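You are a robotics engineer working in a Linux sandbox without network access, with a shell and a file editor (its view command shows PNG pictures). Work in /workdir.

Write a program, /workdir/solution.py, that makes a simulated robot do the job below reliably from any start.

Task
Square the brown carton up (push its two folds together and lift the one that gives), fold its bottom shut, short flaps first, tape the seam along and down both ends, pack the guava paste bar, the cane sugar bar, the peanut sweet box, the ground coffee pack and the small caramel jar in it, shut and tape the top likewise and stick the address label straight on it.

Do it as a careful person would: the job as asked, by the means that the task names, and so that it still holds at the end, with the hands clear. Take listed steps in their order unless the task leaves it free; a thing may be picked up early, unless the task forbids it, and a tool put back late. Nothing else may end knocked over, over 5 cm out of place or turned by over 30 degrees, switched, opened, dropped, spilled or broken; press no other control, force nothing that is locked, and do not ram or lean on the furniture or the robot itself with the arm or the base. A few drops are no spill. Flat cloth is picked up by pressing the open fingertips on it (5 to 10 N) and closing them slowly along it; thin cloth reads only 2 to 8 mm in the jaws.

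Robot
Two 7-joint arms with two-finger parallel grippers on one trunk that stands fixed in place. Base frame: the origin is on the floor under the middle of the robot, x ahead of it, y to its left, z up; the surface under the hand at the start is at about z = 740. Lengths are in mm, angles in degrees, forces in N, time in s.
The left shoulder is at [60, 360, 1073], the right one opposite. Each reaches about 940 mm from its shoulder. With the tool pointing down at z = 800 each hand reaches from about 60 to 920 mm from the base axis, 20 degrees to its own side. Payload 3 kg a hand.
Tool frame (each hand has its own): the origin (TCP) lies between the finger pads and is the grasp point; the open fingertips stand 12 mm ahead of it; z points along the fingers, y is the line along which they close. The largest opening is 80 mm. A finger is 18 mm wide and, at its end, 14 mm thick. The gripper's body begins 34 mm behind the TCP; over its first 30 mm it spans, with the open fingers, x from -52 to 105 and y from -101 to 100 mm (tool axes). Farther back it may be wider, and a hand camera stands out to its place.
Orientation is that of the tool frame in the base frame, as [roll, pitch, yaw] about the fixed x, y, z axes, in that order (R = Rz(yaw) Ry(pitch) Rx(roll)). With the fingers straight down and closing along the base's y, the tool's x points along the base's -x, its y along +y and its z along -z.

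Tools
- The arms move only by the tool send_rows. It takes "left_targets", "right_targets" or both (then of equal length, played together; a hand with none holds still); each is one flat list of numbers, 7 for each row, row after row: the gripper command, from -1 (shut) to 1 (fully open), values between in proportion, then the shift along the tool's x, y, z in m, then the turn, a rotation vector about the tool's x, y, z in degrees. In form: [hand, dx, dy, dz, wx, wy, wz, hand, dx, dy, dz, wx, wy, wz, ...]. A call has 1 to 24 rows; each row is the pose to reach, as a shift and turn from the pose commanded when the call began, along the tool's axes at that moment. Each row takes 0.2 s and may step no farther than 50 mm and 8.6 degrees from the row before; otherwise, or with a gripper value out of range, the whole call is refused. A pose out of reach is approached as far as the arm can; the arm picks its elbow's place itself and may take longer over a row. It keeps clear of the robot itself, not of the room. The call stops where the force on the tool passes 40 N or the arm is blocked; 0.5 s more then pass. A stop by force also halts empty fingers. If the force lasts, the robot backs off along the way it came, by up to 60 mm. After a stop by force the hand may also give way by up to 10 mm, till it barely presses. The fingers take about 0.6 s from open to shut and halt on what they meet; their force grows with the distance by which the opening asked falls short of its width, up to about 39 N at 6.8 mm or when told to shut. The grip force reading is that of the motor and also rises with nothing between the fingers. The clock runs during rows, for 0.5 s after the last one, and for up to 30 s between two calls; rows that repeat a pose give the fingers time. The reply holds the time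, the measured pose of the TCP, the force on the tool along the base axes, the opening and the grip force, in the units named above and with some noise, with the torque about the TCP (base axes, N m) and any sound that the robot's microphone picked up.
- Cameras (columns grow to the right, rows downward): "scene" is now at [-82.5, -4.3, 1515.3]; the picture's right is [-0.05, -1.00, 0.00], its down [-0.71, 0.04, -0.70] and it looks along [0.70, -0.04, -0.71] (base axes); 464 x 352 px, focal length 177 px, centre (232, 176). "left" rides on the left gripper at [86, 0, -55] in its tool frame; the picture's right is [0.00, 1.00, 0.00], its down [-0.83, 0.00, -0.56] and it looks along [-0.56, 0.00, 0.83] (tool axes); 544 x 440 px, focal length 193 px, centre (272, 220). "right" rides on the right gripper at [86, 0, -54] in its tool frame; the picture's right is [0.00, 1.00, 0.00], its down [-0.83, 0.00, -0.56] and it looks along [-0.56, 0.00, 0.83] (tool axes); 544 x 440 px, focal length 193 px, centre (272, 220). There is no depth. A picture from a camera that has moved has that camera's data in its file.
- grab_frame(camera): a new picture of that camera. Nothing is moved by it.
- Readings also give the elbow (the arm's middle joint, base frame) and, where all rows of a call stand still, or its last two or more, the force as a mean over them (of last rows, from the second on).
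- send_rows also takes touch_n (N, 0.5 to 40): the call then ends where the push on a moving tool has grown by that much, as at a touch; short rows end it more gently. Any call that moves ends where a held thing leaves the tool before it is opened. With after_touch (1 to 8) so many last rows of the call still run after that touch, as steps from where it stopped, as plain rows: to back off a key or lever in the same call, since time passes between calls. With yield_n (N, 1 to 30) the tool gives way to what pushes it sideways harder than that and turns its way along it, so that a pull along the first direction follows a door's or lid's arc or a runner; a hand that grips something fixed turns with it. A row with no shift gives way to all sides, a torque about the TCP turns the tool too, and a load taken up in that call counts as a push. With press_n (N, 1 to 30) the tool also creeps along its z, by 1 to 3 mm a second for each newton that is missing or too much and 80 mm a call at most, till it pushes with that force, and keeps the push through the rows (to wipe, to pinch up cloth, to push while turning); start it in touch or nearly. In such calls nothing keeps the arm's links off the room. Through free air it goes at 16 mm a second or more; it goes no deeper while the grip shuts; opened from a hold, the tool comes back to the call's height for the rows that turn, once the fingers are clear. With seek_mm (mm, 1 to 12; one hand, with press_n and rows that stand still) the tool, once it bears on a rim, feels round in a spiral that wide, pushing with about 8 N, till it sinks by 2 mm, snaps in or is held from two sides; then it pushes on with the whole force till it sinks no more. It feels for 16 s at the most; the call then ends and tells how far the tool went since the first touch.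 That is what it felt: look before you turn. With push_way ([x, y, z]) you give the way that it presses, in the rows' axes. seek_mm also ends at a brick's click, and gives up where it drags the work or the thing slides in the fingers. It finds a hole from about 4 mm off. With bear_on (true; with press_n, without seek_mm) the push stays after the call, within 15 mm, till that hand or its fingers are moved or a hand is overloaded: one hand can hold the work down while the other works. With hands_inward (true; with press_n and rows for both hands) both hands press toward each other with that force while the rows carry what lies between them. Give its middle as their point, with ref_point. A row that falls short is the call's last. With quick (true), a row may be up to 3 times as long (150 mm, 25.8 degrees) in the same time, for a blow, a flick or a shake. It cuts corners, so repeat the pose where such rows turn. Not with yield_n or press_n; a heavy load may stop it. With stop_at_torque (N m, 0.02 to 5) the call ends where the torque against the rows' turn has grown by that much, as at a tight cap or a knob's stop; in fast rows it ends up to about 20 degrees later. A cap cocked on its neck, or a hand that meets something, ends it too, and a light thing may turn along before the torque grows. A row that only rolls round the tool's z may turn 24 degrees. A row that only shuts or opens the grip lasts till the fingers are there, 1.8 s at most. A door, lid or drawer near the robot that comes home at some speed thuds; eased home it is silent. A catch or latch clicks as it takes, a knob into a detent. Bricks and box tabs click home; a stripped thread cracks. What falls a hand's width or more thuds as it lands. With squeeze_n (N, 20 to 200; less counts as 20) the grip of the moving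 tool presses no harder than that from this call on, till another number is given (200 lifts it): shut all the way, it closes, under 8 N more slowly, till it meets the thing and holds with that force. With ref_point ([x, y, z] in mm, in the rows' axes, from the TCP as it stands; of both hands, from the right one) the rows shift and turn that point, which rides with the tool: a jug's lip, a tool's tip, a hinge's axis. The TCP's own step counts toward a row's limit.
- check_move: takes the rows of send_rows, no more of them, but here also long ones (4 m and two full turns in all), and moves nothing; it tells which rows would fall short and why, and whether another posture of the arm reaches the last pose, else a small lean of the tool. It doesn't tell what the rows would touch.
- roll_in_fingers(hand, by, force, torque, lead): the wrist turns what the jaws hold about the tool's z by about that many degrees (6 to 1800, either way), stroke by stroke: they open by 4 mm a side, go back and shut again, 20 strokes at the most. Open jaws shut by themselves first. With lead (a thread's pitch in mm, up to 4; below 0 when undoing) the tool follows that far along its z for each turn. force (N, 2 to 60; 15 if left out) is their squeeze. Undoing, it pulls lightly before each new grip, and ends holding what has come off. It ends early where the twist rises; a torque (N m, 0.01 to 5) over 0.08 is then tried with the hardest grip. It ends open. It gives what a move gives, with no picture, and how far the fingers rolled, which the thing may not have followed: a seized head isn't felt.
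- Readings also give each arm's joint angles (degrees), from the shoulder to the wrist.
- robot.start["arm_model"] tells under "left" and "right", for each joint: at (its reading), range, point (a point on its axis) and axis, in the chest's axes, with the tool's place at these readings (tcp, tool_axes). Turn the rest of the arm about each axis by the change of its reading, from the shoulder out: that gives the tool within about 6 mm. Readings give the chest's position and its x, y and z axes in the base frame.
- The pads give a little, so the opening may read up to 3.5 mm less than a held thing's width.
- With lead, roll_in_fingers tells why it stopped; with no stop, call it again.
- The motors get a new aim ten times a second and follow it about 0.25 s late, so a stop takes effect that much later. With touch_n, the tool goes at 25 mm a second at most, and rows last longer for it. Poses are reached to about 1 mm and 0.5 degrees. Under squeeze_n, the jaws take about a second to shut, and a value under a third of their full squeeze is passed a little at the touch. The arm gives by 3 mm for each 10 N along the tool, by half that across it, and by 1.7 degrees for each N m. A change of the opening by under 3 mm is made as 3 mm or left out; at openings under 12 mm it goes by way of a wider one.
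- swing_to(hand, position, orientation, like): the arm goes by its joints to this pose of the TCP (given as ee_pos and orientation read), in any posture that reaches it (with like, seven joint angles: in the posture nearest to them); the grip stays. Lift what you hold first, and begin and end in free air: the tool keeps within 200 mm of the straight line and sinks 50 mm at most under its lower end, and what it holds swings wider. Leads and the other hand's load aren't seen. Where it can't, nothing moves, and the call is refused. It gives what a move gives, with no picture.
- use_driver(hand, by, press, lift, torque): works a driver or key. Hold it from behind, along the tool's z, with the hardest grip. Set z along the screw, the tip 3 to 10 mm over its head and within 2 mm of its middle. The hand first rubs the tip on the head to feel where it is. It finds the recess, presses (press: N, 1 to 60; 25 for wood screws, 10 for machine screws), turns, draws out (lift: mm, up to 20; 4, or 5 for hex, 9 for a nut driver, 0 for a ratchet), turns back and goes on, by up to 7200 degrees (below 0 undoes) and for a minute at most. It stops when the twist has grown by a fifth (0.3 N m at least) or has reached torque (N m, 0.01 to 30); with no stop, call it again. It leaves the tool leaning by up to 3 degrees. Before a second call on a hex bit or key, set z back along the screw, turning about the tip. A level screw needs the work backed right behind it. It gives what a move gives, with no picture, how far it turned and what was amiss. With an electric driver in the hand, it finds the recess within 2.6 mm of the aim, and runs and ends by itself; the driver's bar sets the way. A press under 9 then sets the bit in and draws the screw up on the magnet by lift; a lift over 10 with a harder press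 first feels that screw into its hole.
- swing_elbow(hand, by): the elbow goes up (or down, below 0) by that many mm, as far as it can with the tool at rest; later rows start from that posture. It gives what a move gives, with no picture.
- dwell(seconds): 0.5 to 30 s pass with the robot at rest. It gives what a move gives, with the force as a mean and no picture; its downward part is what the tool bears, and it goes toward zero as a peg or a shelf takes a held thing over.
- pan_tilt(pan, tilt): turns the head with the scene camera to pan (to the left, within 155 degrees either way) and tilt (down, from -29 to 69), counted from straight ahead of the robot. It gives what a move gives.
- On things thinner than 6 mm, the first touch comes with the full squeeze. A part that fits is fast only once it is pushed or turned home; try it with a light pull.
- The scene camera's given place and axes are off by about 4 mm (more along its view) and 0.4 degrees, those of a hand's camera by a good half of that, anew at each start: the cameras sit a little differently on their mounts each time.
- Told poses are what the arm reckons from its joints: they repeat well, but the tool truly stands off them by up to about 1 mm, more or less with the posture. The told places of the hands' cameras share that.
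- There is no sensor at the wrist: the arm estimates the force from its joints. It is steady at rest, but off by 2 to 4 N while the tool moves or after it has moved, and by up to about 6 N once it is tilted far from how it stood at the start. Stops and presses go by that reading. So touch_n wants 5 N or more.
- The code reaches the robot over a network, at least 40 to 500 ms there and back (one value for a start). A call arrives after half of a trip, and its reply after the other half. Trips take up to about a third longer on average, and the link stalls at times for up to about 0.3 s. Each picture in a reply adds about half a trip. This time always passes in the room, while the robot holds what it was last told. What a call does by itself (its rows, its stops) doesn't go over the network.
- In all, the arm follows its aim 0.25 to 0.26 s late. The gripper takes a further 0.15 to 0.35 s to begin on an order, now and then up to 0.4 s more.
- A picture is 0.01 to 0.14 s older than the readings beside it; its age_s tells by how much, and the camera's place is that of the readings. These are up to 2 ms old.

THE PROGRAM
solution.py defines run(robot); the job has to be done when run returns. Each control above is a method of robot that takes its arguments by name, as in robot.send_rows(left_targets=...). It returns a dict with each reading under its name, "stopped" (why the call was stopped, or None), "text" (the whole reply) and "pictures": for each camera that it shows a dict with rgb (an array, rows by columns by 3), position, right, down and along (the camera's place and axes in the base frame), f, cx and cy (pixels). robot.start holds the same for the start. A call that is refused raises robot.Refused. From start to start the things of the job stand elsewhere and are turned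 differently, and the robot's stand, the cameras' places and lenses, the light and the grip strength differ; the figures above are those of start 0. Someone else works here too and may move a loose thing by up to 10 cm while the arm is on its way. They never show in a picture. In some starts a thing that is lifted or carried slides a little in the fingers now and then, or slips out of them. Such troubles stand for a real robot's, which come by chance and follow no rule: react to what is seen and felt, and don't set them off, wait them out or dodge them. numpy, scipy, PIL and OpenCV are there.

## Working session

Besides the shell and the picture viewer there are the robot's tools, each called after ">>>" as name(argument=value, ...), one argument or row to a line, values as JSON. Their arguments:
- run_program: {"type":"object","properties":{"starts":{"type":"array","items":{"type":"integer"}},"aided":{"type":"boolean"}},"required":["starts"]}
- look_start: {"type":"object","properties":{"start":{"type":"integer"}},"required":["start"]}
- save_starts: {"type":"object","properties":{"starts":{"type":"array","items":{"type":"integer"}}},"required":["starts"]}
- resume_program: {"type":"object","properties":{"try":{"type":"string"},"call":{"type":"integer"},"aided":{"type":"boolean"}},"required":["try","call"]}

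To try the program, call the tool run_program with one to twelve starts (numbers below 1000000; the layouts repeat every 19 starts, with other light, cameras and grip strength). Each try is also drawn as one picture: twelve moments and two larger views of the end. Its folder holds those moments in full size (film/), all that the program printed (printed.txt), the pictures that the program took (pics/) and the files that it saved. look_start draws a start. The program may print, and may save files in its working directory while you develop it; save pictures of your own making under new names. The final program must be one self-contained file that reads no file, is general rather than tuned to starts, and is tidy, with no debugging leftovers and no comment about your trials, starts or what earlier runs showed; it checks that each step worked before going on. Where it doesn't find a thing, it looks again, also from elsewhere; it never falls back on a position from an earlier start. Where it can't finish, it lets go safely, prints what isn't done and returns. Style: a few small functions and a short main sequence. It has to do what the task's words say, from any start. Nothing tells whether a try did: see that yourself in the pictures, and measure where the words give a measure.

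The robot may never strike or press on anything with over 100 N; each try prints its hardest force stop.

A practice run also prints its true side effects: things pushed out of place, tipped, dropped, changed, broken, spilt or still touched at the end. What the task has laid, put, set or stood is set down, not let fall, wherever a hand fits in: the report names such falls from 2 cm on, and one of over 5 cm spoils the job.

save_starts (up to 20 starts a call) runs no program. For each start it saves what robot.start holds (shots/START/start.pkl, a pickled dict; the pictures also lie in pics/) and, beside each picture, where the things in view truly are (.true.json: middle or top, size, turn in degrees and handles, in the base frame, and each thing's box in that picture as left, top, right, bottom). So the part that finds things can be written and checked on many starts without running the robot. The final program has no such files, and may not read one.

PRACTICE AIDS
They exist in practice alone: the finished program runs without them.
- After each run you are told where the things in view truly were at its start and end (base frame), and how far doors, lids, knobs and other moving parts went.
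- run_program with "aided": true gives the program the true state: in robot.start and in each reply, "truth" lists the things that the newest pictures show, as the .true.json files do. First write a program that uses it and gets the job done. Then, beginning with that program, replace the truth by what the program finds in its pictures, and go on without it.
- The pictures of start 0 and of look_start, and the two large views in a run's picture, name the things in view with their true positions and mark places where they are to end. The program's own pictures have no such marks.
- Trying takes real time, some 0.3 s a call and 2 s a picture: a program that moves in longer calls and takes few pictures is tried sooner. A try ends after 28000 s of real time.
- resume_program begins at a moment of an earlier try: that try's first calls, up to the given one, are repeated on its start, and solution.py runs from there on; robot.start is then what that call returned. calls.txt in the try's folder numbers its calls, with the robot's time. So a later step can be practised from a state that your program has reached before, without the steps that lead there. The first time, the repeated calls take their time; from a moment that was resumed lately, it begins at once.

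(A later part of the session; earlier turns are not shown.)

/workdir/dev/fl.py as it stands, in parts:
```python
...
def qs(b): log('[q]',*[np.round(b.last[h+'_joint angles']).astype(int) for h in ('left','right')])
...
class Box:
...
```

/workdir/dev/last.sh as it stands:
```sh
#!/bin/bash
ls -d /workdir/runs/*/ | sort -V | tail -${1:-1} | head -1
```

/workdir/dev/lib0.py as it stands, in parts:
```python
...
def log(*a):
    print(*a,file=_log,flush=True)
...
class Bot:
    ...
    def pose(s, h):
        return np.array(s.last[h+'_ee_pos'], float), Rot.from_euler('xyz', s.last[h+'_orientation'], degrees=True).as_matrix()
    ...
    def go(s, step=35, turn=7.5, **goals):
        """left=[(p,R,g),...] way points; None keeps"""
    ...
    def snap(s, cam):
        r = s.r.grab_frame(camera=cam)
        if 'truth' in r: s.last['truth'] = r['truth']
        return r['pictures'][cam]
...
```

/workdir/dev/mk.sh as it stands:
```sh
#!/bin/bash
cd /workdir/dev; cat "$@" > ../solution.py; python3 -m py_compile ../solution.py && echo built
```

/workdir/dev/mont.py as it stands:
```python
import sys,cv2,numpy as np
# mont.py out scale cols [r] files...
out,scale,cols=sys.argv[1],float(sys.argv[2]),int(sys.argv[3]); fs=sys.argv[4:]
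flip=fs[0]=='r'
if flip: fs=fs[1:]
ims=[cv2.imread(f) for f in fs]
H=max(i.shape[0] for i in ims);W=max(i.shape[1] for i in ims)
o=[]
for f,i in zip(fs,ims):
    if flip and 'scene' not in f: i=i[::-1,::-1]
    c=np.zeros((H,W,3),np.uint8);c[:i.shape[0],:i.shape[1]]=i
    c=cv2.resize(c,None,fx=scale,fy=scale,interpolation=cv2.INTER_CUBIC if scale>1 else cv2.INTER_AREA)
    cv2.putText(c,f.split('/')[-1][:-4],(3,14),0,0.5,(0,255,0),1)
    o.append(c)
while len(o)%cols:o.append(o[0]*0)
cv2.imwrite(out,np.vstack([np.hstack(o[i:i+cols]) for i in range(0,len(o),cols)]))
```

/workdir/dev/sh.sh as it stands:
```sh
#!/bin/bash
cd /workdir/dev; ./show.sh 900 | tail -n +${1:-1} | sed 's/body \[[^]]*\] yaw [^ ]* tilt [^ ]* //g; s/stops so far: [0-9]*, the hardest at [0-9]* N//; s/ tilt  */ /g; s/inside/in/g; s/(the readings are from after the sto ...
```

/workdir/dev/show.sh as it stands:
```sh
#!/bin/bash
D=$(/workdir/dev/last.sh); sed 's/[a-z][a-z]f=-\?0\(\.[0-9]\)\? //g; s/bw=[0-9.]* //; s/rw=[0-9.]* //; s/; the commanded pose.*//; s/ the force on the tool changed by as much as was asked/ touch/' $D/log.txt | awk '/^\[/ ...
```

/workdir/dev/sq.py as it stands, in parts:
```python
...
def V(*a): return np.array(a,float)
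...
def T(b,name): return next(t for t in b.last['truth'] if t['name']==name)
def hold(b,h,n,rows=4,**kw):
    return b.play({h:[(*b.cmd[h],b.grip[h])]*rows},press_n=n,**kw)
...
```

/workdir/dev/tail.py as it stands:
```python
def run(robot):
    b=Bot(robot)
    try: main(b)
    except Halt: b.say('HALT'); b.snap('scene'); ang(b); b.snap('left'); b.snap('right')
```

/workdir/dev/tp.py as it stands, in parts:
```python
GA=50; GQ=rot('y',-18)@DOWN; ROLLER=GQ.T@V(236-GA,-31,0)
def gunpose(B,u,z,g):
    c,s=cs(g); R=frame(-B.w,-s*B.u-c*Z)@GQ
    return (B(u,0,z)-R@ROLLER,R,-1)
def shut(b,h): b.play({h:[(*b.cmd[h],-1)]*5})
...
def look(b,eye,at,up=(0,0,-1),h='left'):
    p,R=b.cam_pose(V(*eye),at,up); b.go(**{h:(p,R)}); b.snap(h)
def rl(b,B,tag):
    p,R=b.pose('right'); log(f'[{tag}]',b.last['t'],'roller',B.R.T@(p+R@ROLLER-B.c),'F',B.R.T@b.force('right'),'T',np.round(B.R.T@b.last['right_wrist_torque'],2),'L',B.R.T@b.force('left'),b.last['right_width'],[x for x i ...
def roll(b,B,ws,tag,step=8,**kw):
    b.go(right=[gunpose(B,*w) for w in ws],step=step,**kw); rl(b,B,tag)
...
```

View /tmp/m.png

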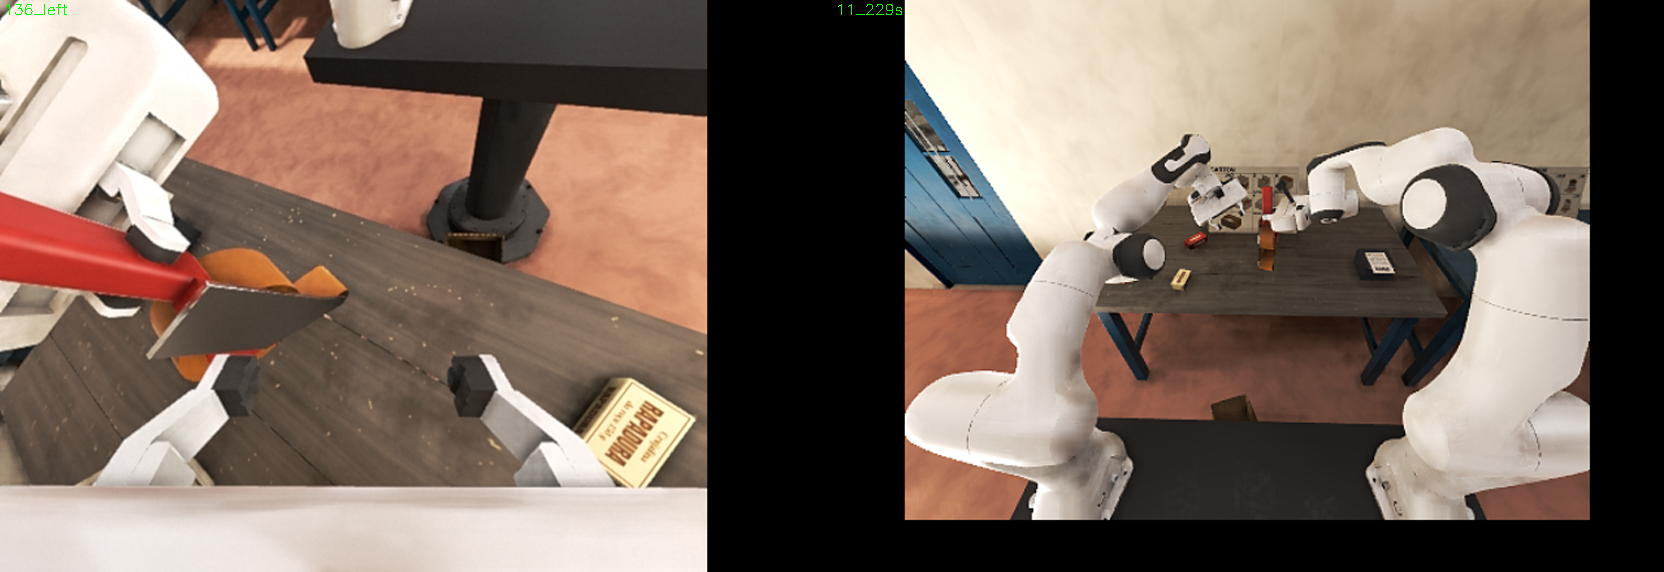

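```bash
cd /workdir/dev
cat > e9.py <<'E'
def main(b):
    B=Box((624.5,-26,927),-16); Rh=b.cmd['left'][1]
    hold(b,'left',24,6,bear_on=True,push_way=list(Rh.T@-Z)); rl(b,B,'hold')
    roll(b,B,[(127,-56,25)]*3,'press')
    roll(b,B,[(127,-30,25)],'up')
    roll(b,B,[(127,0,25)],'up')
    roll(b,B,[(127,20,20)],'up',4)
    roll(b,B,[(115,22,12)],'corner',4)
    roll(b,B,[(100,20,5)],'corner',4)
    roll(b,B,[(100,12,5)],'down',4)
    roll(b,B,[(100,9,5)],'down',4)
    roll(b,B,[(70,9,0)],'top',5)
    roll(b,B,[(30,9,0)],'top',5); qs(b)
    b.go(left=(B(-70,0,40),),step=4); rl(b,B,'left up')
    b.go(left=[(B(-70,0,90),),(B(-70,140,130),)]); rl(b,B,'left off')
    look(b,B(70,200,130),B(70,0,0),up=-B.u)
    b.snap('scene')
E
./mk.sh lib0.py sq.py fl.py tp.py e9.py tail.py
```

```text
built
```

>>> resume_program(
  try="runs/044_start17",
  call=89,
  aided=true,
)

```text
start 17: the program ran to its end; ended at 222 s after 14 calls; force stops 1, the hardest at 44 N; side effects: sweets carton back bottom is still touched; sweets carton front bottom is still touched; yard tape gun is still touched; picture: runs/046_start17/film.png
truly, at the start (base frame, mm): guava paste bar middle [888.0, 256.0, 756.0], turned 135.0 degrees; brown carton inside top [665.0, 75.0, 828.0], turned -90.0 degrees; cane sugar bar middle [648.0, 271.0, 754.0], turned -12.0 degrees; peanut sweet box middle [821.0, 438.0, 757.0], turned -116.0 degrees; ground coffee pack middle [712.0, 410.0, 759.0], turned -14.0 degrees; small caramel jar middle [658.0, 490.0, 770.0], turned -168.0 degrees; address label middle [695.0, -485.0, 815.0], turned -90.0 degrees; brown carton back wall middle [710.0, -95.0, 752.0], turned to 178.0 degrees (shut 90.0, open 0.0); brown carton back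 bottom flap middle [616.0, -95.0, 752.0], turned to 0.0 degrees (shut 90.0, open 0.0); brown carton back top flap middle [804.0, -95.0, 752.0], turned to 0.0 degrees (shut 90.0, open 0.0); brown carton left bottom flap middle [620.0, 110.0, 749.0], turned to 0.0 degrees (shut 90.0, open 0.0); red tape gun middle [724.0, -316.0, 769.0], turned 2.0 degrees; brown carton front bottom flap middle [616.0, 75.0, 742.0], turned to 0.0 degrees (shut 90.0, open 0.0); brown carton left wall middle [710.0, 110.0, 749.0], turned to 2.0 degrees (shut 90.0, open 0.0); brown carton front top flap middle [804.0, 75.0, 742.0], turned to 0.0 degrees (shut 90.0, open 0.0)
truly, at the end (base frame, mm): brown carton middle [651.0, 58.0, 876.0], turned 164.0 degrees; guava paste bar middle [888.0, 256.0, 756.0], turned 135.0 degrees; cane sugar bar middle [648.0, 271.0, 754.0], turned -12.0 degrees; peanut sweet box middle [821.0, 438.0, 757.0], turned -116.0 degrees; ground coffee pack middle [712.0, 410.0, 759.0], turned -14.0 degrees; small caramel jar middle [658.0, 490.0, 770.0], turned -168.0 degrees; address label middle [695.0, -485.0, 815.0], turned -90.0 degrees; brown carton right bottom flap middle [548.0, -4.0, 923.0], turned to 90.0 degrees (shut 90.0, open 0.0); brown carton back bottom flap middle [609.0, -65.0, 927.0], turned to 90.3 degrees (shut 90.0, open 0.0); brown carton right wall middle [507.0, 9.0, 876.0], turned to 87.8 degrees (shut 90.0, open 0.0); brown carton front bottom flap middle [639.0, 17.0, 927.0], turned to 90.3 degrees (shut 90.0, open 0.0); brown carton back wall middle [598.0, -107.0, 876.0], turned to 92.2 degrees (shut 90.0, open 0.0); red tape gun middle [673.0, -49.0, 1028.0], turned 152.0 degrees; brown carton right top flap middle [507.0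, 9.0, 786.0], turned to -0.0 degrees (shut 90.0, open 0.0); brown carton back top flap middle [598.0, -107.0, 783.0], turned to 0.4 degrees (shut 90.0, open 0.0)
truly, parts that move: brown carton back wall turns from 90 (shut) to 0 (open) degrees: 178 at the start, 92.2 to 178 on the way, 92.2 at the end; brown carton back bottom flap turns from 90 (shut) to 0 (open) degrees: 0 at the start, 0 to 90.3 on the way, 90.3 at the end; brown carton back top flap turns from 90 (shut) to 0 (open) degrees: 0 at the start, 0 to 0.4 on the way, 0.4 at the end; brown carton left bottom flap turns from 90 (shut) to 0 (open) degrees: 0 at the start, 0 to 90 on the way, 90 at the end; brown carton front bottom flap turns from 90 (shut) to 0 (open) degrees: 0 at the start, 0 to 90.3 on the way, 90.3 at the end; brown carton left wall turns from 90 (shut) to 0 (open) degrees: 2 at the start, 2 to 2 on the way, 2 at the end; brown carton front top flap turns from 90 (shut) to 0 (open) degrees: 0 at the start, 0 to 0 on the way, 0 at the end; brown carton right bottom flap turns from 90 (shut) to 0 (open) degrees: 90 at the start, 90 to 90.1 on the way, 90 at the end
```

```bash
cd /workdir/dev; ./sh.sh; R=$(./last.sh); tail -3 $R/calls.txt;  python3 mont.py /tmp/m.png 1.3 2 $R/pics/*left.png $(ls $R/film/*.png | tail -1)
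```

```text
[hold] 202.8 roller [130.5 -1.4 -55.9] F [ 3.7 -0.7 -4.7] T [ 0.3 -0.9 0.1] L [-4.3 2.3 24. ] 22.4 [] | bbf=90.3 fbf=90.3 lbf=90 rbf=90 in [627.0, -26.0, 921.0] yaw 164.0 
[press] 204.2 roller [126.5 -0.6 -56.7] F [ 3.6 -1. -3.9] T [-0.2 -1. 0.1] L [-4.2 2.1 24.1] 23.2 [] | bbf=90.3 fbf=90.3 lbf=90 rbf=90 in [627.0, -26.0, 921.0] yaw 164.0 
[up] 205.8 roller [126.3 -0.5 -30.3] F [ 3.7 -1.4 -4.7] T [ 0. -0.8 -0. ] L [-3.9 1.8 23.7] 23.2 [] | bbf=90.3 fbf=90.3 lbf=90 rbf=90 in [627.0, -26.0, 921.0] yaw 164.0 
[up] 207.3 roller [126.4 -0.6 -0.2] F [ 3. -0.6 -5.5] T [ 0.1 -0.7 0. ] L [-3.6 1.7 23.4] 23.2 [] | bbf=90.3 fbf=90.3 lbf=90 rbf=90 in [627.0, -26.0, 921.0] yaw 164.0 
[up] 209.7 roller [122.6 0.7 21.5] F [ 0.3 -0.2 -5. ] T [ 0.2 -0.1 0.2] L [-3.6 1.6 23.6] 21.9 [] | bbf=90.3 fbf=90.3 lbf=90 rbf=90 in [627.0, -26.0, 921.0] yaw 164.0 
[corner] 212.4 roller [105.9 1.6 29.5] F [1. 0.6 3.1] T [0.1 0.7 0.2] L [-2.7 1.4 23. ] 33.2 ['heard: rip'] | bbf=90.3 fbf=90.3 lbf=90 rbf=90 in [627.0, -26.0, 921.0] yaw 164.0 
[corner] 215.2 roller [86.6 3.1 31.1] F [-1.4 -0.9 8.3] T [ 0.4 1.4 -0.1] L [-3. 1.5 23.2] 34.8 [] | bbf=90.3 fbf=90.3 lbf=90 rbf=90 in [627.0, -26.0, 921.0] yaw 164.0 
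[down] 216.3 roller [85.8 3.1 23.6] F [ 0.8 -2.2 9.6] T [0.4 1.9 0.1] L [-3. 2. 23.2] 36.2 [] | bbf=90.3 fbf=90.3 lbf=90 rbf=90 in [627.0, -26.0, 921.0] yaw 164.0 
[down] 217.3 roller [86.3 2.6 22.3] F [ 3.6 -1.4 11.5] T [0.4 1.9 0.2] L [-3.4 2.4 23.5] 36.5 [] | bbf=90.3 fbf=90.3 lbf=90 rbf=90 in [627.0, -26.0, 921.0] yaw 164.0 
[top] 220.0 roller [76.3 -4.9 31.5] F [25.1 -5.8 30.4] T [ 0.3 0.6 -0.2] L [-14.6 7.4 24.3] 38.6 ['heard: snap, rip'] | bbf=90.3 fbf=90.3 lbf=90 rbf=90.1 in [626.0, -25.0, 922.0] yaw 164.0 
!! ['stopped in row 1 (right hand): the force on the tool passed its limit at 44 N 
[HALT] t=221.0 stop=stopped in row 1 (right hand): the force on the tool passed its limit at 44 N 
 l [556.6, -5.1, 942.6] [180.0, 10.4, 166.8] F [0.0, 3.4, 2.5] T [-0.19, -0.01, 0.1] w 79.9 0.1 q [21, 18, 16, 119, -15, 35, 35] err [-1.2 3. 9.5]
 r [730.9, -66.3, 1144.2] [-170.8, -73.2, 63.7] F [-1.2, 0.2, 0.9] T [0.29, 0.23, -0.28] w 38.1 24.1 q [3, 19, 13, 100, 86, 52, 70] err [0. 0. 0.]
 ['', 'stopped in row 1 (right hand): the force on the tool passed its limit at 44 N | bbf=90.3 fbf=90.3 lbf=90 rbf=90 in [627.0, -25.0, 921.0] yaw 164.0 
101 221.2 s grab_frame
102 221.6 s grab_frame
103 222.0 s grab_frame
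```

View /tmp/m.png

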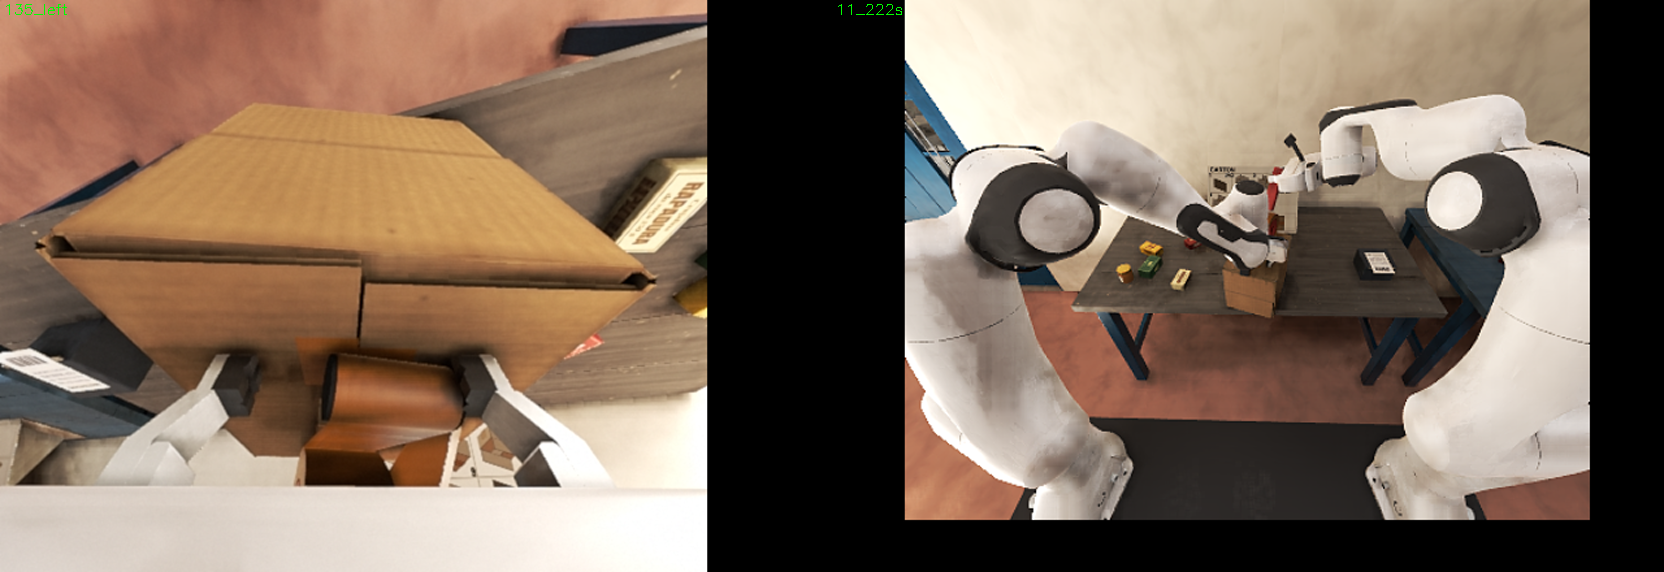

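```bash
cd /workdir/dev; cat >> tp.py <<'E'
def gun(b,B):
    b.snap('left'); b.snap('scene')
    try: t=T(b,'red tape gun')
    except StopIteration: return
    p,R=b.pose('right'); G=R@GQ.T
    log('    gun h',G.T@(V(*t['handles'][0])-p)+(GA,0,0),'c',G.T@(V(*t['centre'])-p)-(93-GA,21,0),t['yaw'],t['tilt'],b.last['right_finger_force'])
E
cat > e9.py <<'E'
def main(b):
    B=Box((624.5,-26,927),-16); Rh=b.cmd['left'][1]
    hold(b,'left',24,6,bear_on=True,push_way=list(Rh.T@-Z)); rl(b,B,'hold'); gun(b,B)
    roll(b,B,[(127,-56,25)]*3,'press')
    roll(b,B,[(127,-30,25)],'up'); gun(b,B)
    roll(b,B,[(127,0,25)],'up'); gun(b,B)
    roll(b,B,[(127,20,20)],'up',4); gun(b,B)
    roll(b,B,[(123,21,17)],'corner',4); gun(b,B)
    roll(b,B,[(119,22,14)],'corner',4); gun(b,B)
    roll(b,B,[(115,22,12)],'corner',4); gun(b,B)
    roll(b,B,[(100,20,5)],'corner',4); gun(b,B)
E
./mk.sh lib0.py sq.py fl.py tp.py e9.py tail.py
```

```text
built
```

>>> resume_program(
  try="runs/044_start17",
  call=89,
  aided=true,
)

```text
start 17: the program ran to its end; ended at 223 s after 25 calls; force stops 0; side effects: sweets carton back bottom is still touched; sweets carton front bottom is still touched; yard tape gun is still touched; picture: runs/047_start17/film.png
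truly, at the start (base frame, mm): guava paste bar middle [888.0, 256.0, 756.0], turned 135.0 degrees; brown carton inside top [665.0, 75.0, 828.0], turned -90.0 degrees; cane sugar bar middle [648.0, 271.0, 754.0], turned -12.0 degrees; peanut sweet box middle [821.0, 438.0, 757.0], turned -116.0 degrees; ground coffee pack middle [712.0, 410.0, 759.0], turned -14.0 degrees; small caramel jar middle [658.0, 490.0, 770.0], turned -168.0 degrees; address label middle [695.0, -485.0, 815.0], turned -90.0 degrees; brown carton back wall middle [710.0, -95.0, 752.0], turned to 178.0 degrees (shut 90.0, open 0.0); brown carton back bottom flap middle [616.0, -95.0, 752.0], turned to 0.0 degrees (shut 90.0, open 0.0); brown carton back top flap middle [804.0, -95.0, 752.0], turned to 0.0 degrees (shut 90.0, open 0.0); brown carton left bottom flap middle [620.0, 110.0, 749.0], turned to 0.0 degrees (shut 90.0, open 0.0); red tape gun middle [724.0, -316.0, 769.0], turned 2.0 degrees; brown carton front bottom flap middle [616.0, 75.0, 742.0], turned to 0.0 degrees (shut 90.0, open 0.0); brown carton left wall middle [710.0, 110.0, 749.0], turned to 2.0 degrees (shut 90.0, open 0.0); brown carton front top flap middle [804.0, 75.0, 742.0], turned to 0.0 degrees (shut 90.0, open 0.0)
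truly, at the end (base frame, mm): brown carton middle [651.0, 57.0, 876.0], turned 164.0 degrees; guava paste bar middle [888.0, 256.0, 756.0], turned 135.0 degrees; brown carton inside top [627.0, -26.0, 921.0], turned 164.0 degrees; cane sugar bar middle [648.0, 271.0, 754.0], turned -12.0 degrees; peanut sweet box middle [821.0, 438.0, 757.0], turned -116.0 degrees; ground coffee pack middle [712.0, 410.0, 759.0], turned -14.0 degrees; small caramel jar middle [658.0, 490.0, 770.0], turned -168.0 degrees; address label middle [695.0, -485.0, 815.0], turned -90.0 degrees; brown carton right bottom flap middle [548.0, -5.0, 923.0], turned to 90.0 degrees (shut 90.0, open 0.0); red tape gun middle [778.0, -69.0, 1084.0], turned 162.0 degrees; brown carton back bottom flap middle [609.0, -66.0, 927.0], turned to 90.3 degrees (shut 90.0, open 0.0); brown carton right wall middle [507.0, 8.0, 876.0], turned to 87.8 degrees (shut 90.0, open 0.0); brown carton front bottom flap middle [639.0, 16.0, 927.0], turned to 90.3 degrees (shut 90.0, open 0.0); brown carton back wall middle [597.0, -108.0, 876.0], turned to 92.2 degrees (shut 90.0, open 0.0); brown carton left bottom flap middle [700.0, -45.0, 923.0], turned to 90.0 degrees (shut 90.0, open 0.0); brown carton right top flap middle [507.0, 8.0, 786.0], turned to -0.0 degrees (shut 90.0, open 0.0)
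truly, parts that move: brown carton back wall turns from 90 (shut) to 0 (open) degrees: 178 at the start, 92.2 to 178 on the way, 92.2 at the end; brown carton back bottom flap turns from 90 (shut) to 0 (open) degrees: 0 at the start, 0 to 90.3 on the way, 90.3 at the end; brown carton back top flap turns from 90 (shut) to 0 (open) degrees: 0 at the start, 0 to 1.1 on the way, 1.1 at the end; brown carton left bottom flap turns from 90 (shut) to 0 (open) degrees: 0 at the start, 0 to 90 on the way, 90 at the end; brown carton front bottom flap turns from 90 (shut) to 0 (open) degrees: 0 at the start, 0 to 90.3 on the way, 90.3 at the end; brown carton left wall turns from 90 (shut) to 0 (open) degrees: 2 at the start, 2 to 2 on the way, 2 at the end; brown carton front top flap turns from 90 (shut) to 0 (open) degrees: 0 at the start, 0 to 0 on the way, 0 at the end; brown carton right bottom flap turns from 90 (shut) to 0 (open) degrees: 90 at the start, 90 to 90 on the way, 90 at the end
```

```bash
cd /workdir/dev; ./sh.sh 1 150; R=$(./last.sh); python3 mont.py /tmp/m.png 0.8 4 $R/pics/*left.png
```

```text
[hold] 202.8 roller [130.5 -1.4 -55.9] F [ 3.7 -0.7 -4.7] T [ 0.3 -0.9 0.1] L [-4.3 2.3 24. ] 22.4 [] | bbf=90.3 fbf=90.3 lbf=90 rbf=90 in [627.0, -26
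 gun h [ 0.1 -1.7 0.1] c [-0.2 -2.4 -0.8] 164.0 90 24.1
[press] 205.0 roller [126.6 -0.8 -57.1] F [ 4.6 -0.4 -3.5] T [ 0. -0.8 0.2] L [-4.4 2.2 24. ] 23.2 [] | bbf=90.3 fbf=90.3 lbf=90 rbf=90 in [627.0, -26
[up] 206.5 roller [126.3 -0.6 -30.8] F [ 3.8 0.4 -4.9] T [ 0. -0.8 -0.1] L [-4.2 1.9 23.8] 23.2 ['heard: rip'] | bbf=90.3 fbf=90.3 lbf=90 rbf=90 in [6
 gun h [ 1.1 -3.9 -0.3] c [-0.3 -1.2 -0.5] 165.0 90 24.2
[up] 208.8 roller [126.5 -0.3 0.1] F [ 1.8 -0. -3.4] T [-0.1 -0.7 0. ] L [-4.2 1.9 23.7] 23.2 [] | bbf=90.3 fbf=90.3 lbf=90 rbf=90 in [627.0, -26.0, 9
 gun h [ 0.1 -3.5 -0.6] c [ 0. -0.8 -0.5] 165.0 90 23.9
[up] 212.1 roller [122.9 0.4 21.8] F [-0. 0.5 -4.7] T [-0. -0.2 0.2] L [-3.7 1.5 23.2] 21.9 [] | bbf=90.3 fbf=90.3 lbf=90 rbf=90 in [627.0, -26.0, 921
 gun h [ 0.7 -1.2 -0.3] c [ 1.4 -3.5 -0.7] 164.0 90 24.2
[corner] 214.4 roller [118.7 0.1 23.2] F [-0.7 1.9 -3.9] T [-0.1 -0.3 0.1] L [-3.4 1.6 23.3] 21.9 [] | bbf=90.3 fbf=90.3 lbf=90 rbf=90 in [627.0, -26.
 gun h [ 1.5 -0.3 -0.6] c [ 1.6 -3.4 -0.2] 164.0 90 24.2
[corner] 216.9 roller [114.4 1.4 23.7] F [-1.7 0.4 -4. ] T [ 0.1 -0.4 0.2] L [-3.4 1.5 23.2] 21.9 [] | bbf=90.3 btf=1.1 fbf=90.3 rbf=90 in [627.0, -26
 gun h [ 0.9 0.2 -0.3] c [ 1.7 -3.7 -0.6] 163.0 90 24.0
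[corner] 219.1 roller [109.9 1.2 24.5] F [-0.5 -0. -2.5] T [-0.2 -0.1 0.2] L [-3.5 1.6 23.4] 21.9 [] | bbf=90.3 fbf=90.3 lbf=90 rbf=90 in [627.0, -26.
 gun h [ 0.7 -0.4 0.7] c [ 1.3 -4. 1.1] 163.0 90 24.0
[corner] 222.6 roller [96.2 0.6 22.3] F [-1. -0.5 -3.3] T [ 0. -0.2 0. ] L [-3.1 1.5 22.8] 21.9 [] | bbf=90.3 btf=1.1 fbf=90.3 rbf=90 in [627.0, -26.0
 gun h [ 1.6 -0.6 -0.4] c [ 2.2 -4. -0.4] 162.0 90 24.3
```

View /tmp/m.png

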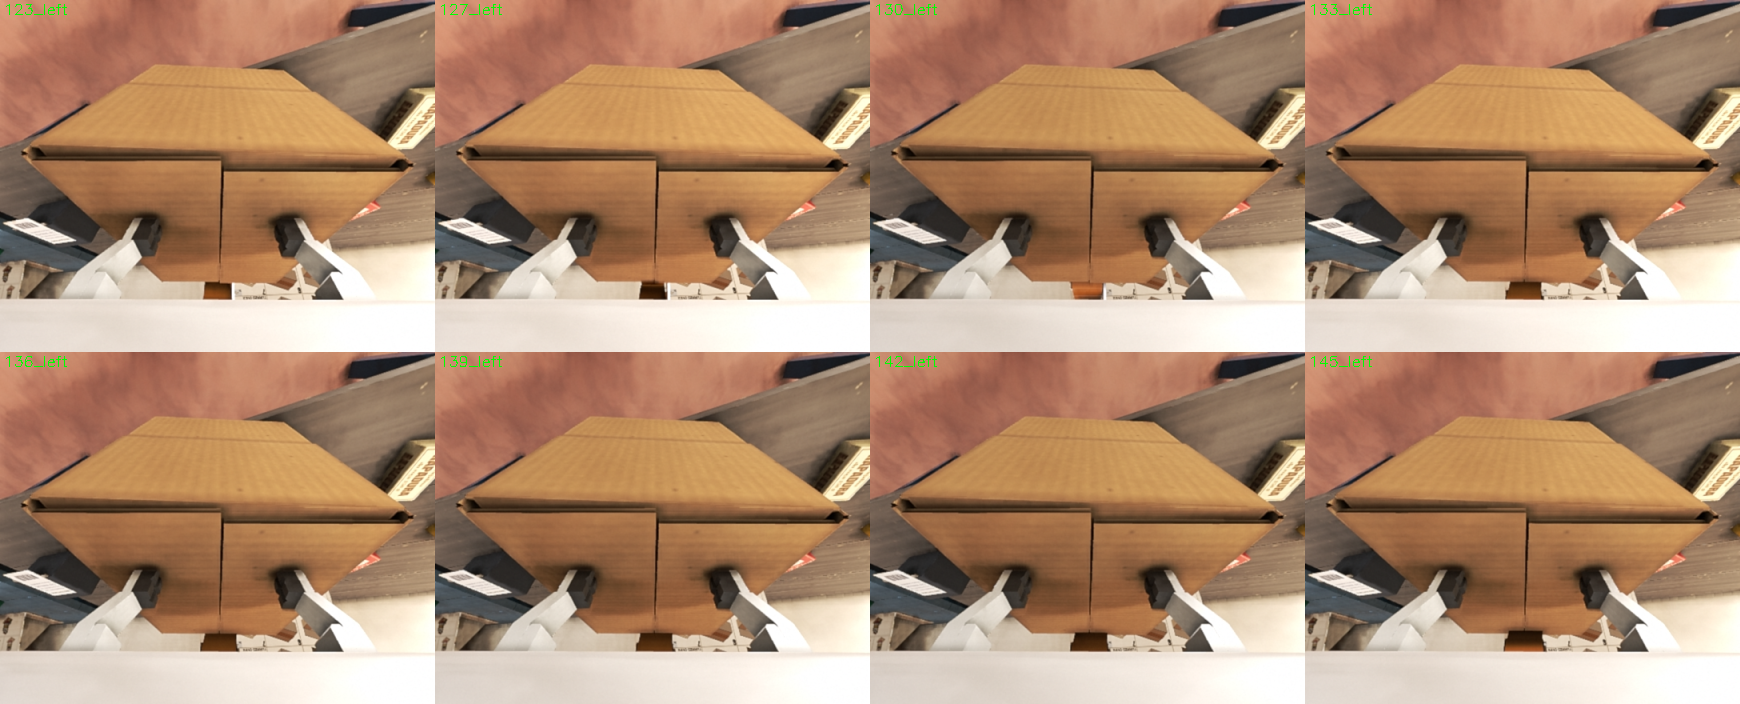

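View /workdir/runs/046_start17/film.png

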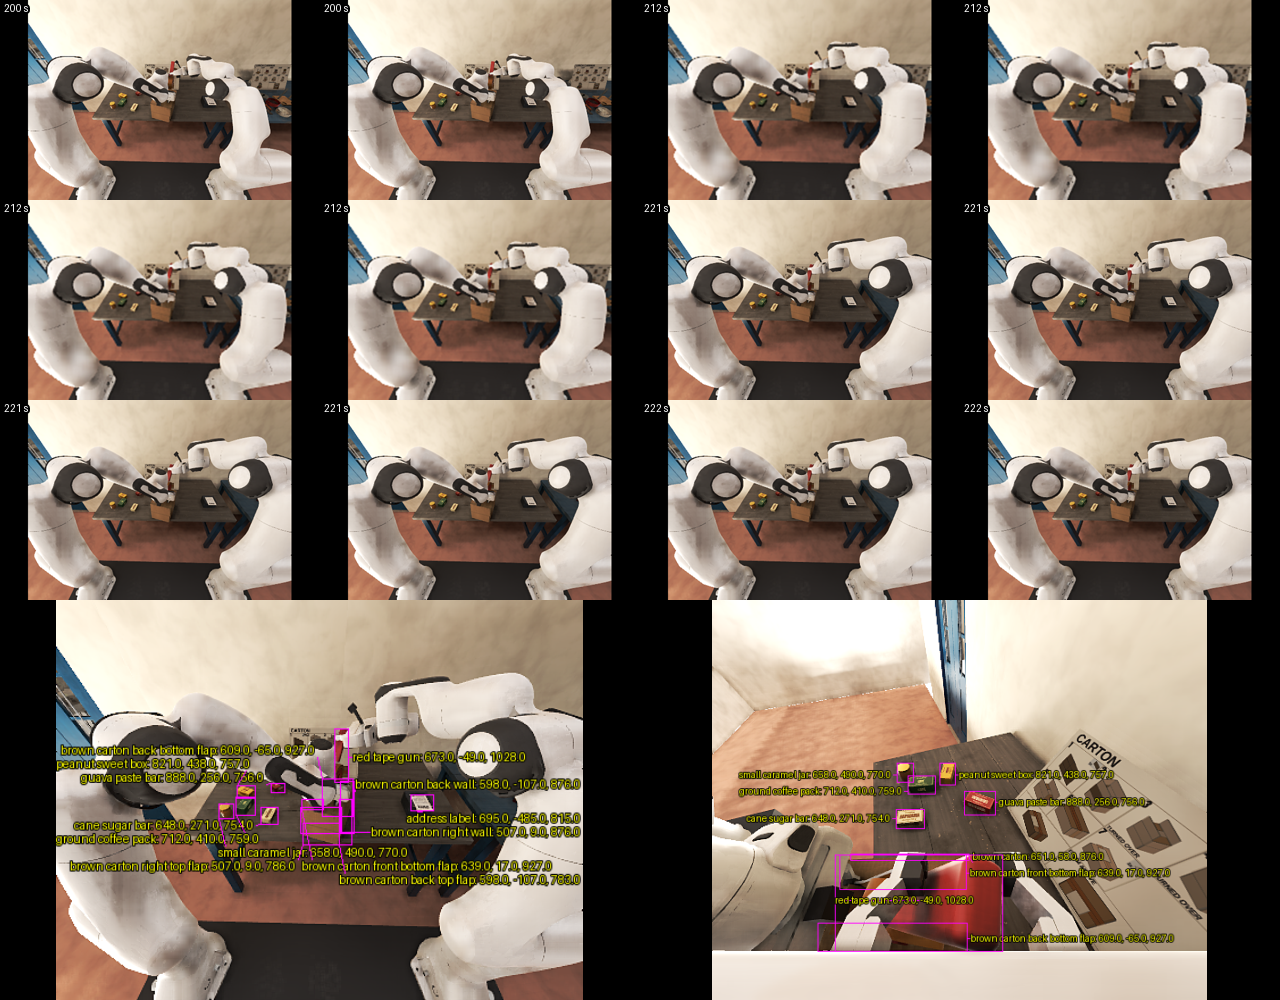

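```bash
cd /workdir/dev; tail -2 ../runs/047_start17/calls.txt; cat > e9.py <<'E'
def main(b):
    B=Box((624.5,-26,927),-16); Rh=b.cmd['left'][1]
    hold(b,'left',24,6,bear_on=True,push_way=list(Rh.T@-Z)); rl(b,B,'hold')
    roll(b,B,[(100,14,3)],'down',4)
    roll(b,B,[(100,10,3)],'down',4); gun(b,B)
    roll(b,B,[(70,10,0)],'top',5); gun(b,B)
    roll(b,B,[(30,10,0)],'top',5); qs(b); gun(b,B)
    b.go(left=(B(-70,0,40),),step=4); rl(b,B,'left up')
    b.go(left=[(B(-70,0,90),),(B(-70,140,130),)]); rl(b,B,'left off')
    look(b,B(40,170,150),B(70,0,0),up=B.u)
    b.snap('scene')
E
./mk.sh lib0.py sq.py fl.py tp.py e9.py tail.py
```

```text
113 222.8 s grab_frame
114 223.2 s grab_frame
built
```

>>> resume_program(
  try="runs/047_start17",
  call=114,
  aided=true,
)

```text
start 17: the program ran to its end; ended at 243 s after 17 calls; force stops 0; side effects: yard tape gun is still touched; picture: runs/048_start17/film.png
truly, at the start (base frame, mm): guava paste bar middle [888.0, 256.0, 756.0], turned 135.0 degrees; brown carton inside top [665.0, 75.0, 828.0], turned -90.0 degrees; cane sugar bar middle [648.0, 271.0, 754.0], turned -12.0 degrees; peanut sweet box middle [821.0, 438.0, 757.0], turned -116.0 degrees; ground coffee pack middle [712.0, 410.0, 759.0], turned -14.0 degrees; small caramel jar middle [658.0, 490.0, 770.0], turned -168.0 degrees; address label middle [695.0, -485.0, 815.0], turned -90.0 degrees; brown carton back wall middle [710.0, -95.0, 752.0], turned to 178.0 degrees (shut 90.0, open 0.0); brown carton back bottom flap middle [616.0, -95.0, 752.0], turned to 0.0 degrees (shut 90.0, open 0.0); brown carton back top flap middle [804.0, -95.0, 752.0], turned to 0.0 degrees (shut 90.0, open 0.0); brown carton left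 bottom flap middle [620.0, 110.0, 749.0], turned to 0.0 degrees (shut 90.0, open 0.0); red tape gun middle [724.0, -316.0, 769.0], turned 2.0 degrees; brown carton front bottom flap middle [616.0, 75.0, 742.0], turned to 0.0 degrees (shut 90.0, open 0.0); brown carton left wall middle [710.0, 110.0, 749.0], turned to 2.0 degrees (shut 90.0, open 0.0); brown carton front top flap middle [804.0, 75.0, 742.0], turned to 0.0 degrees (shut 90.0, open 0.0)
truly, at the end (base frame, mm): brown carton middle [651.0, 58.0, 876.0], turned 164.0 degrees; guava paste bar middle [888.0, 256.0, 756.0], turned 135.0 degrees; brown carton inside top [627.0, -25.0, 921.0], turned 164.0 degrees; cane sugar bar middle [648.0, 271.0, 754.0], turned -12.0 degrees; ground coffee pack middle [712.0, 410.0, 759.0], turned -14.0 degrees; small caramel jar middle [658.0, 490.0, 770.0], turned -168.0 degrees; address label middle [695.0, -485.0, 815.0], turned -90.0 degrees; red tape gun middle [700.0, -48.0, 1082.0], turned 123.0 degrees; brown carton front bottom flap middle [639.0, 17.0, 927.0], turned to 90.2 degrees (shut 90.0, open 0.0); brown carton left bottom flap middle [700.0, -44.0, 923.0], turned to 90.0 degrees (shut 90.0, open 0.0); brown carton back bottom flap middle [609.0, -65.0, 927.0], turned to 90.3 degrees (shut 90.0, open 0.0); brown carton right bottom flap middle [548.0, -5.0, 923.0], turned to 90.0 degrees (shut 90.0, open 0.0); brown carton front top flap middle [651.0, 57.0, 783.0], turned to 1.3 degrees (shut 90.0, open 0.0); brown carton back wall middle [598.0, -107.0, 876.0], turned to 92.2 degrees (shut 90.0, open 0.0); brown carton right wall middle [507.0, 9.0, 876.0], turned to 87.8 degrees (shut 90.0, open 0.0); brown carton back top flap middle [598.0,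 -107.0, 783.0], turned to 0.4 degrees (shut 90.0, open 0.0)
truly, parts that move: brown carton back wall turns from 90 (shut) to 0 (open) degrees: 178 at the start, 92.2 to 178 on the way, 92.2 at the end; brown carton back bottom flap turns from 90 (shut) to 0 (open) degrees: 0 at the start, 0 to 90.3 on the way, 90.3 at the end; brown carton back top flap turns from 90 (shut) to 0 (open) degrees: 0 at the start, 0 to 0.4 on the way, 0.4 at the end; brown carton left bottom flap turns from 90 (shut) to 0 (open) degrees: 0 at the start, 0 to 90 on the way, 90 at the end; brown carton front bottom flap turns from 90 (shut) to 0 (open) degrees: 0 at the start, 0 to 90.3 on the way, 90.2 at the end; brown carton left wall turns from 90 (shut) to 0 (open) degrees: 2 at the start, 2 to 87.8 on the way, 87.8 at the end; brown carton front top flap turns from 90 (shut) to 0 (open) degrees: 0 at the start, 0 to 1.3 on the way, 1.3 at the end; brown carton right bottom flap turns from 90 (shut) to 0 (open) degrees: 90 at the start, 90 to 90 on the way, 90 at the end
```

```bash
cd /workdir/dev; ./sh.sh 1 170; R=$(./last.sh); python3 mont.py /tmp/m.png 1.0 3 $R/pics/*left.png;  tail -2 $R/calls.txt
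```

```text
[hold] 225.3 roller [95.6 0.8 21.9] F [-1.6 0.1 -2.8] T [-0.1 -0.3 0. ] L [-1.8 2.4 24.5] 21.9 [] | bbf=90.3 fbf=90.3 lbf=90 rbf=90 in [627.0, -26.0, 921.0] yaw 164.0 
[down] 226.7 roller [100. 0.1 14.2] F [ 0.2 0.2 -3.1] T [-0. -0.3 0.1] L [-1.9 2.2 24.8] 21.9 [] | bbf=90.3 fbf=90.3 lbf=90 rbf=90 in [627.0, -26.0, 921.0] yaw 164.0 
[down] 227.6 roller [99.4 0.1 13. ] F [1. 0.6 2.1] T [ 0.1 -0.1 0. ] L [-1.4 2.3 24.5] 21.9 ['heard: snap, rip'] | bbf=90.3 fbf=90.3 lbf=90 rbf=90 in [627.0, -26.0, 921.0
 gun h [ 0.9 -0.1 0.2] c [ 1.1 -3.6 0.1] 159.0 90 23.4
[top] 230.8 roller [69.6 -1.4 13.1] F [ 0.7 -1. 2.2] T [ 0.1 -0. 0.2] L [-0.6 1.9 23.8] 21.9 ['heard: rip'] | bbf=90.3 fbf=90.3 lbf=90 rbf=90 in [627.0, -26.0, 921.0] yaw
 gun h [ 1. -0.8 0.3] c [ 0.9 -4. -0.8] 132.0 90 23.6
[top] 233.9 roller [30.2 -0.7 13. ] F [ 2.2 -0.6 2. ] T [ 0.2 -0.1 0.1] L [-1.6 2. 25. ] 21.9 ['heard: rip'] | bbf=90.3 fbf=90.3 lbf=90 rbf=90 in [627.0, -26.0, 921.0] ya
[q] [ 21 18 16 118 -15 35 32] [ 4 14 15 109 89 49 63]
 gun h [1. 0. 0.] c [ 1. -3.5 -0.7] 78.0 90 23.7
[left up] 237.2 roller [29.8 0.2 13. ] F [ 1. -0.5 2.2] T [ 0.2 -0. 0.3] L [-0.4 0.3 0.4] 21.9 [] | bbf=90.3 fbf=90.3 lbf=90 rbf=90 in [627.0, -25.0, 921.0] yaw 164.0 
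[left off] 239.3 roller [29.8 0. 13.1] F [0.7 0. 4.8] T [0. 0.1 0.2] L [0.8 0.3 0.8] 21.9 [] | bbf=90.3 fbf=90.2 lbf=90 lw=87.8 rbf=90 in [627.0, -25.0, 921.0] yaw 164.0 
!! ['left hand OOR: row 8 (row 8: the arm is stretched; short by 8.0 mm and 3.0 degrees)'] {'left': array([ 718.5, 61.5, 1024.4])}
[HALT] t=241.9 stop=None
 l [718.5, 61.5, 1024.4] [-137.9, -14.4, 148.3] F [1.0, -0.8, 0.1] T [0.21, 0.06, -0.05] w 79.9 0.1 q [8, 66, 20, 28, 21, 109, -3] err [0. 0. 0.]
 r [683.5, -43.6, 1125.8] [-179.0, -72.2, 72.9] F [1.5, -0.6, 3.8] T [0.13, 0.18, 0.25] w 21.9 24.3 q [4, 14, 15, 109, 89, 50, 63] err [ 0.4 -0.8 2.8]
 ['left hand OOR: row 8 (row 8: the arm is stretched; short by 8.0 mm and 3.0 degrees)'] | bbf=90.3 fbf=90.2 lbf=90 lw=87.8 rbf=90 in [627.0, -25.0, 921.0] yaw 164.0 
130 242.6 s grab_frame
131 243.0 s grab_frame
```

View /tmp/m.png

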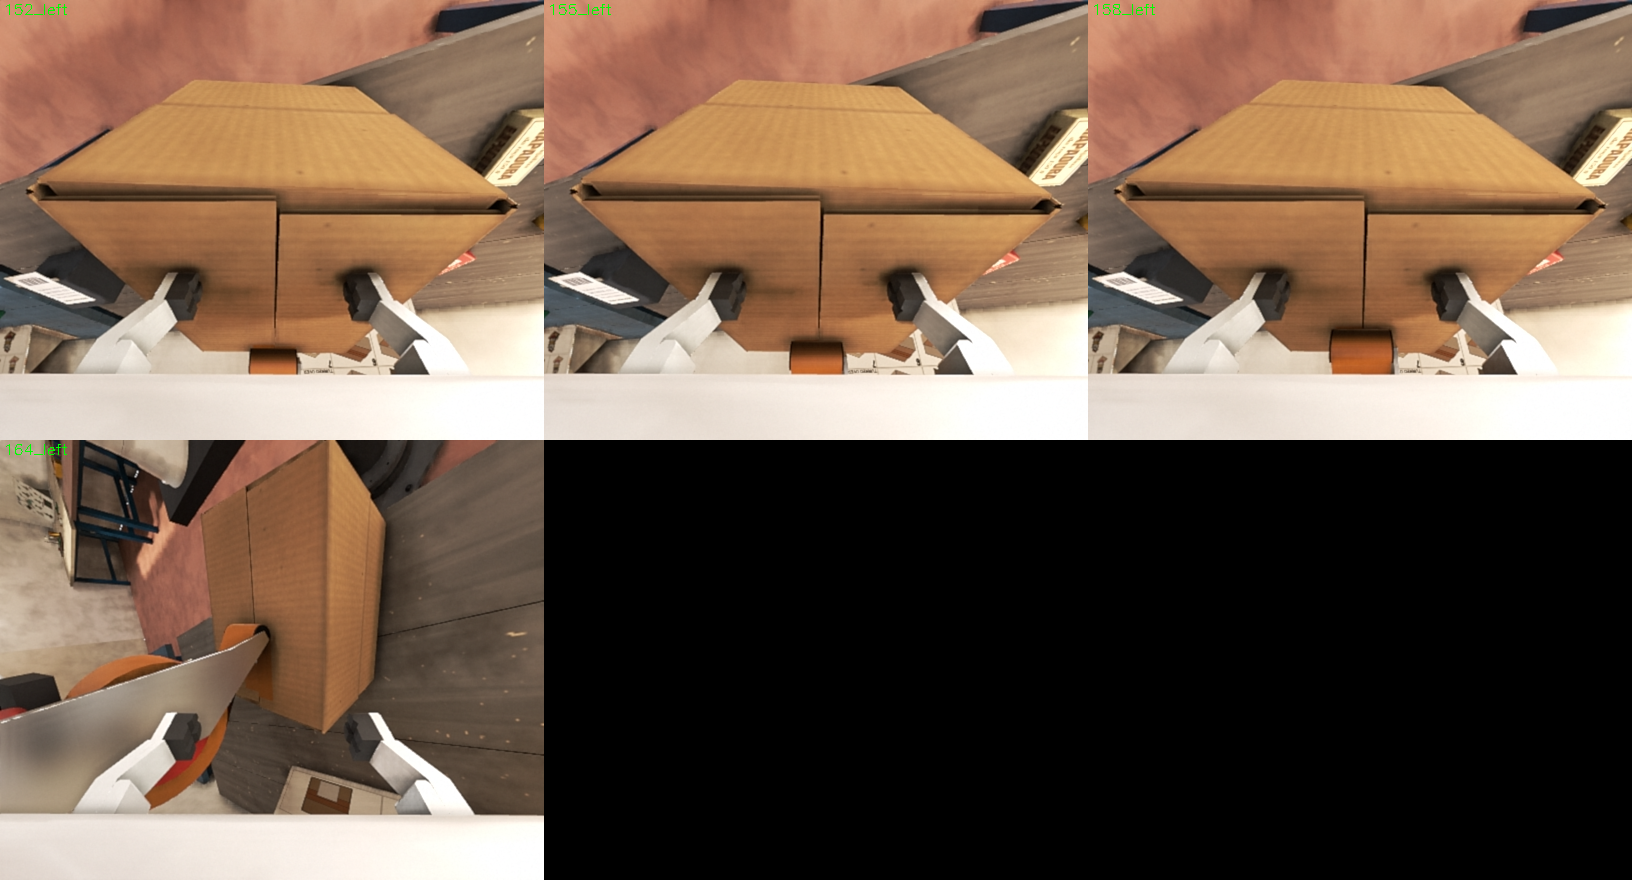

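```bash
cd /workdir/dev; R=$(./last.sh); python3 -c "
import cv2
a=cv2.imread('$R/pics/164_left.png')[160:310,190:350]
cv2.imwrite('/tmp/m.png',cv2.resize(a,None,fx=5,fy=5,interpolation=cv2.INTER_CUBIC))"
```

```text
(no output)
```

View /tmp/m.png

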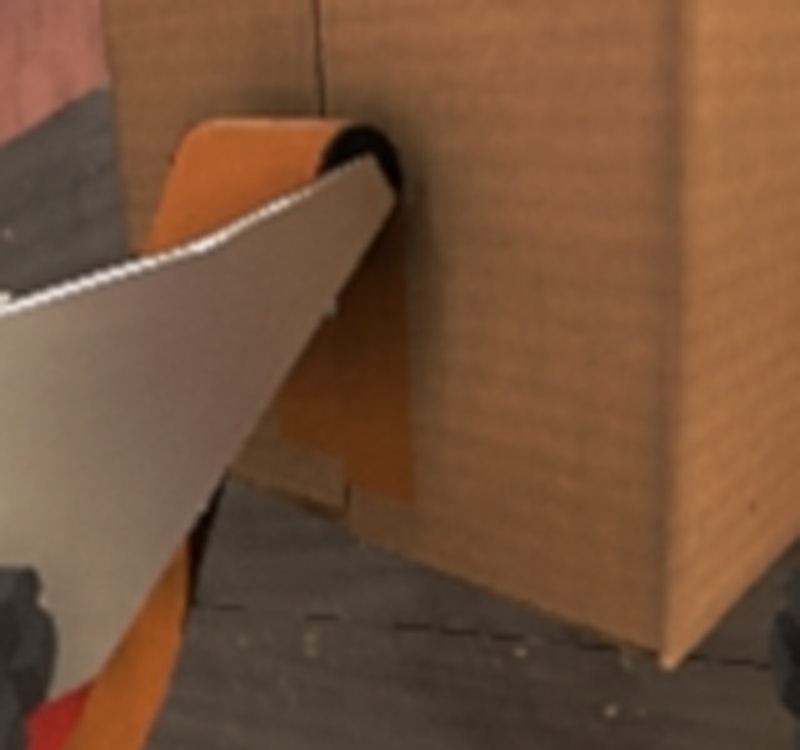

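```bash
cd /workdir/dev
sed -n '120,131p' ../runs/048_start17/calls.txt; cat > e9.py <<'E'
def main(b):
    B=Box((624.5,-26,927),-16)
    b.cmd['right']=gunpose(B,30,10,0)[:2]
    look(b,B(-60,170,130),B(0,0,0),up=B.u)
    for u,z in ((10,11),(-10,12),(-30,12.7),(-50,13.4),(-70,14.2)): roll(b,B,[(u,z,0)],'top %g'%z,5)
    b.snap('left')
    for z in (25,50,80,120): roll(b,B,[(-70,z,0)],'lift',8); b.snap('left')
    roll(b,B,[(50,120,0)],'away',15); b.snap('left')
    b.last=b.r.dwell(seconds=10); rl(b,B,'dwell')
E
./mk.sh lib0.py sq.py fl.py tp.py e9.py tail.py
```

```text
120 230.8 s send_rows
121 231.0 s grab_frame
122 231.4 s grab_frame
123 233.9 s send_rows
124 234.1 s grab_frame
125 234.5 s grab_frame
126 237.2 s send_rows
127 239.3 s send_rows
128 241.9 s send_rows
129 242.2 s grab_frame
130 242.6 s grab_frame
131 243.0 s grab_frame
built
```

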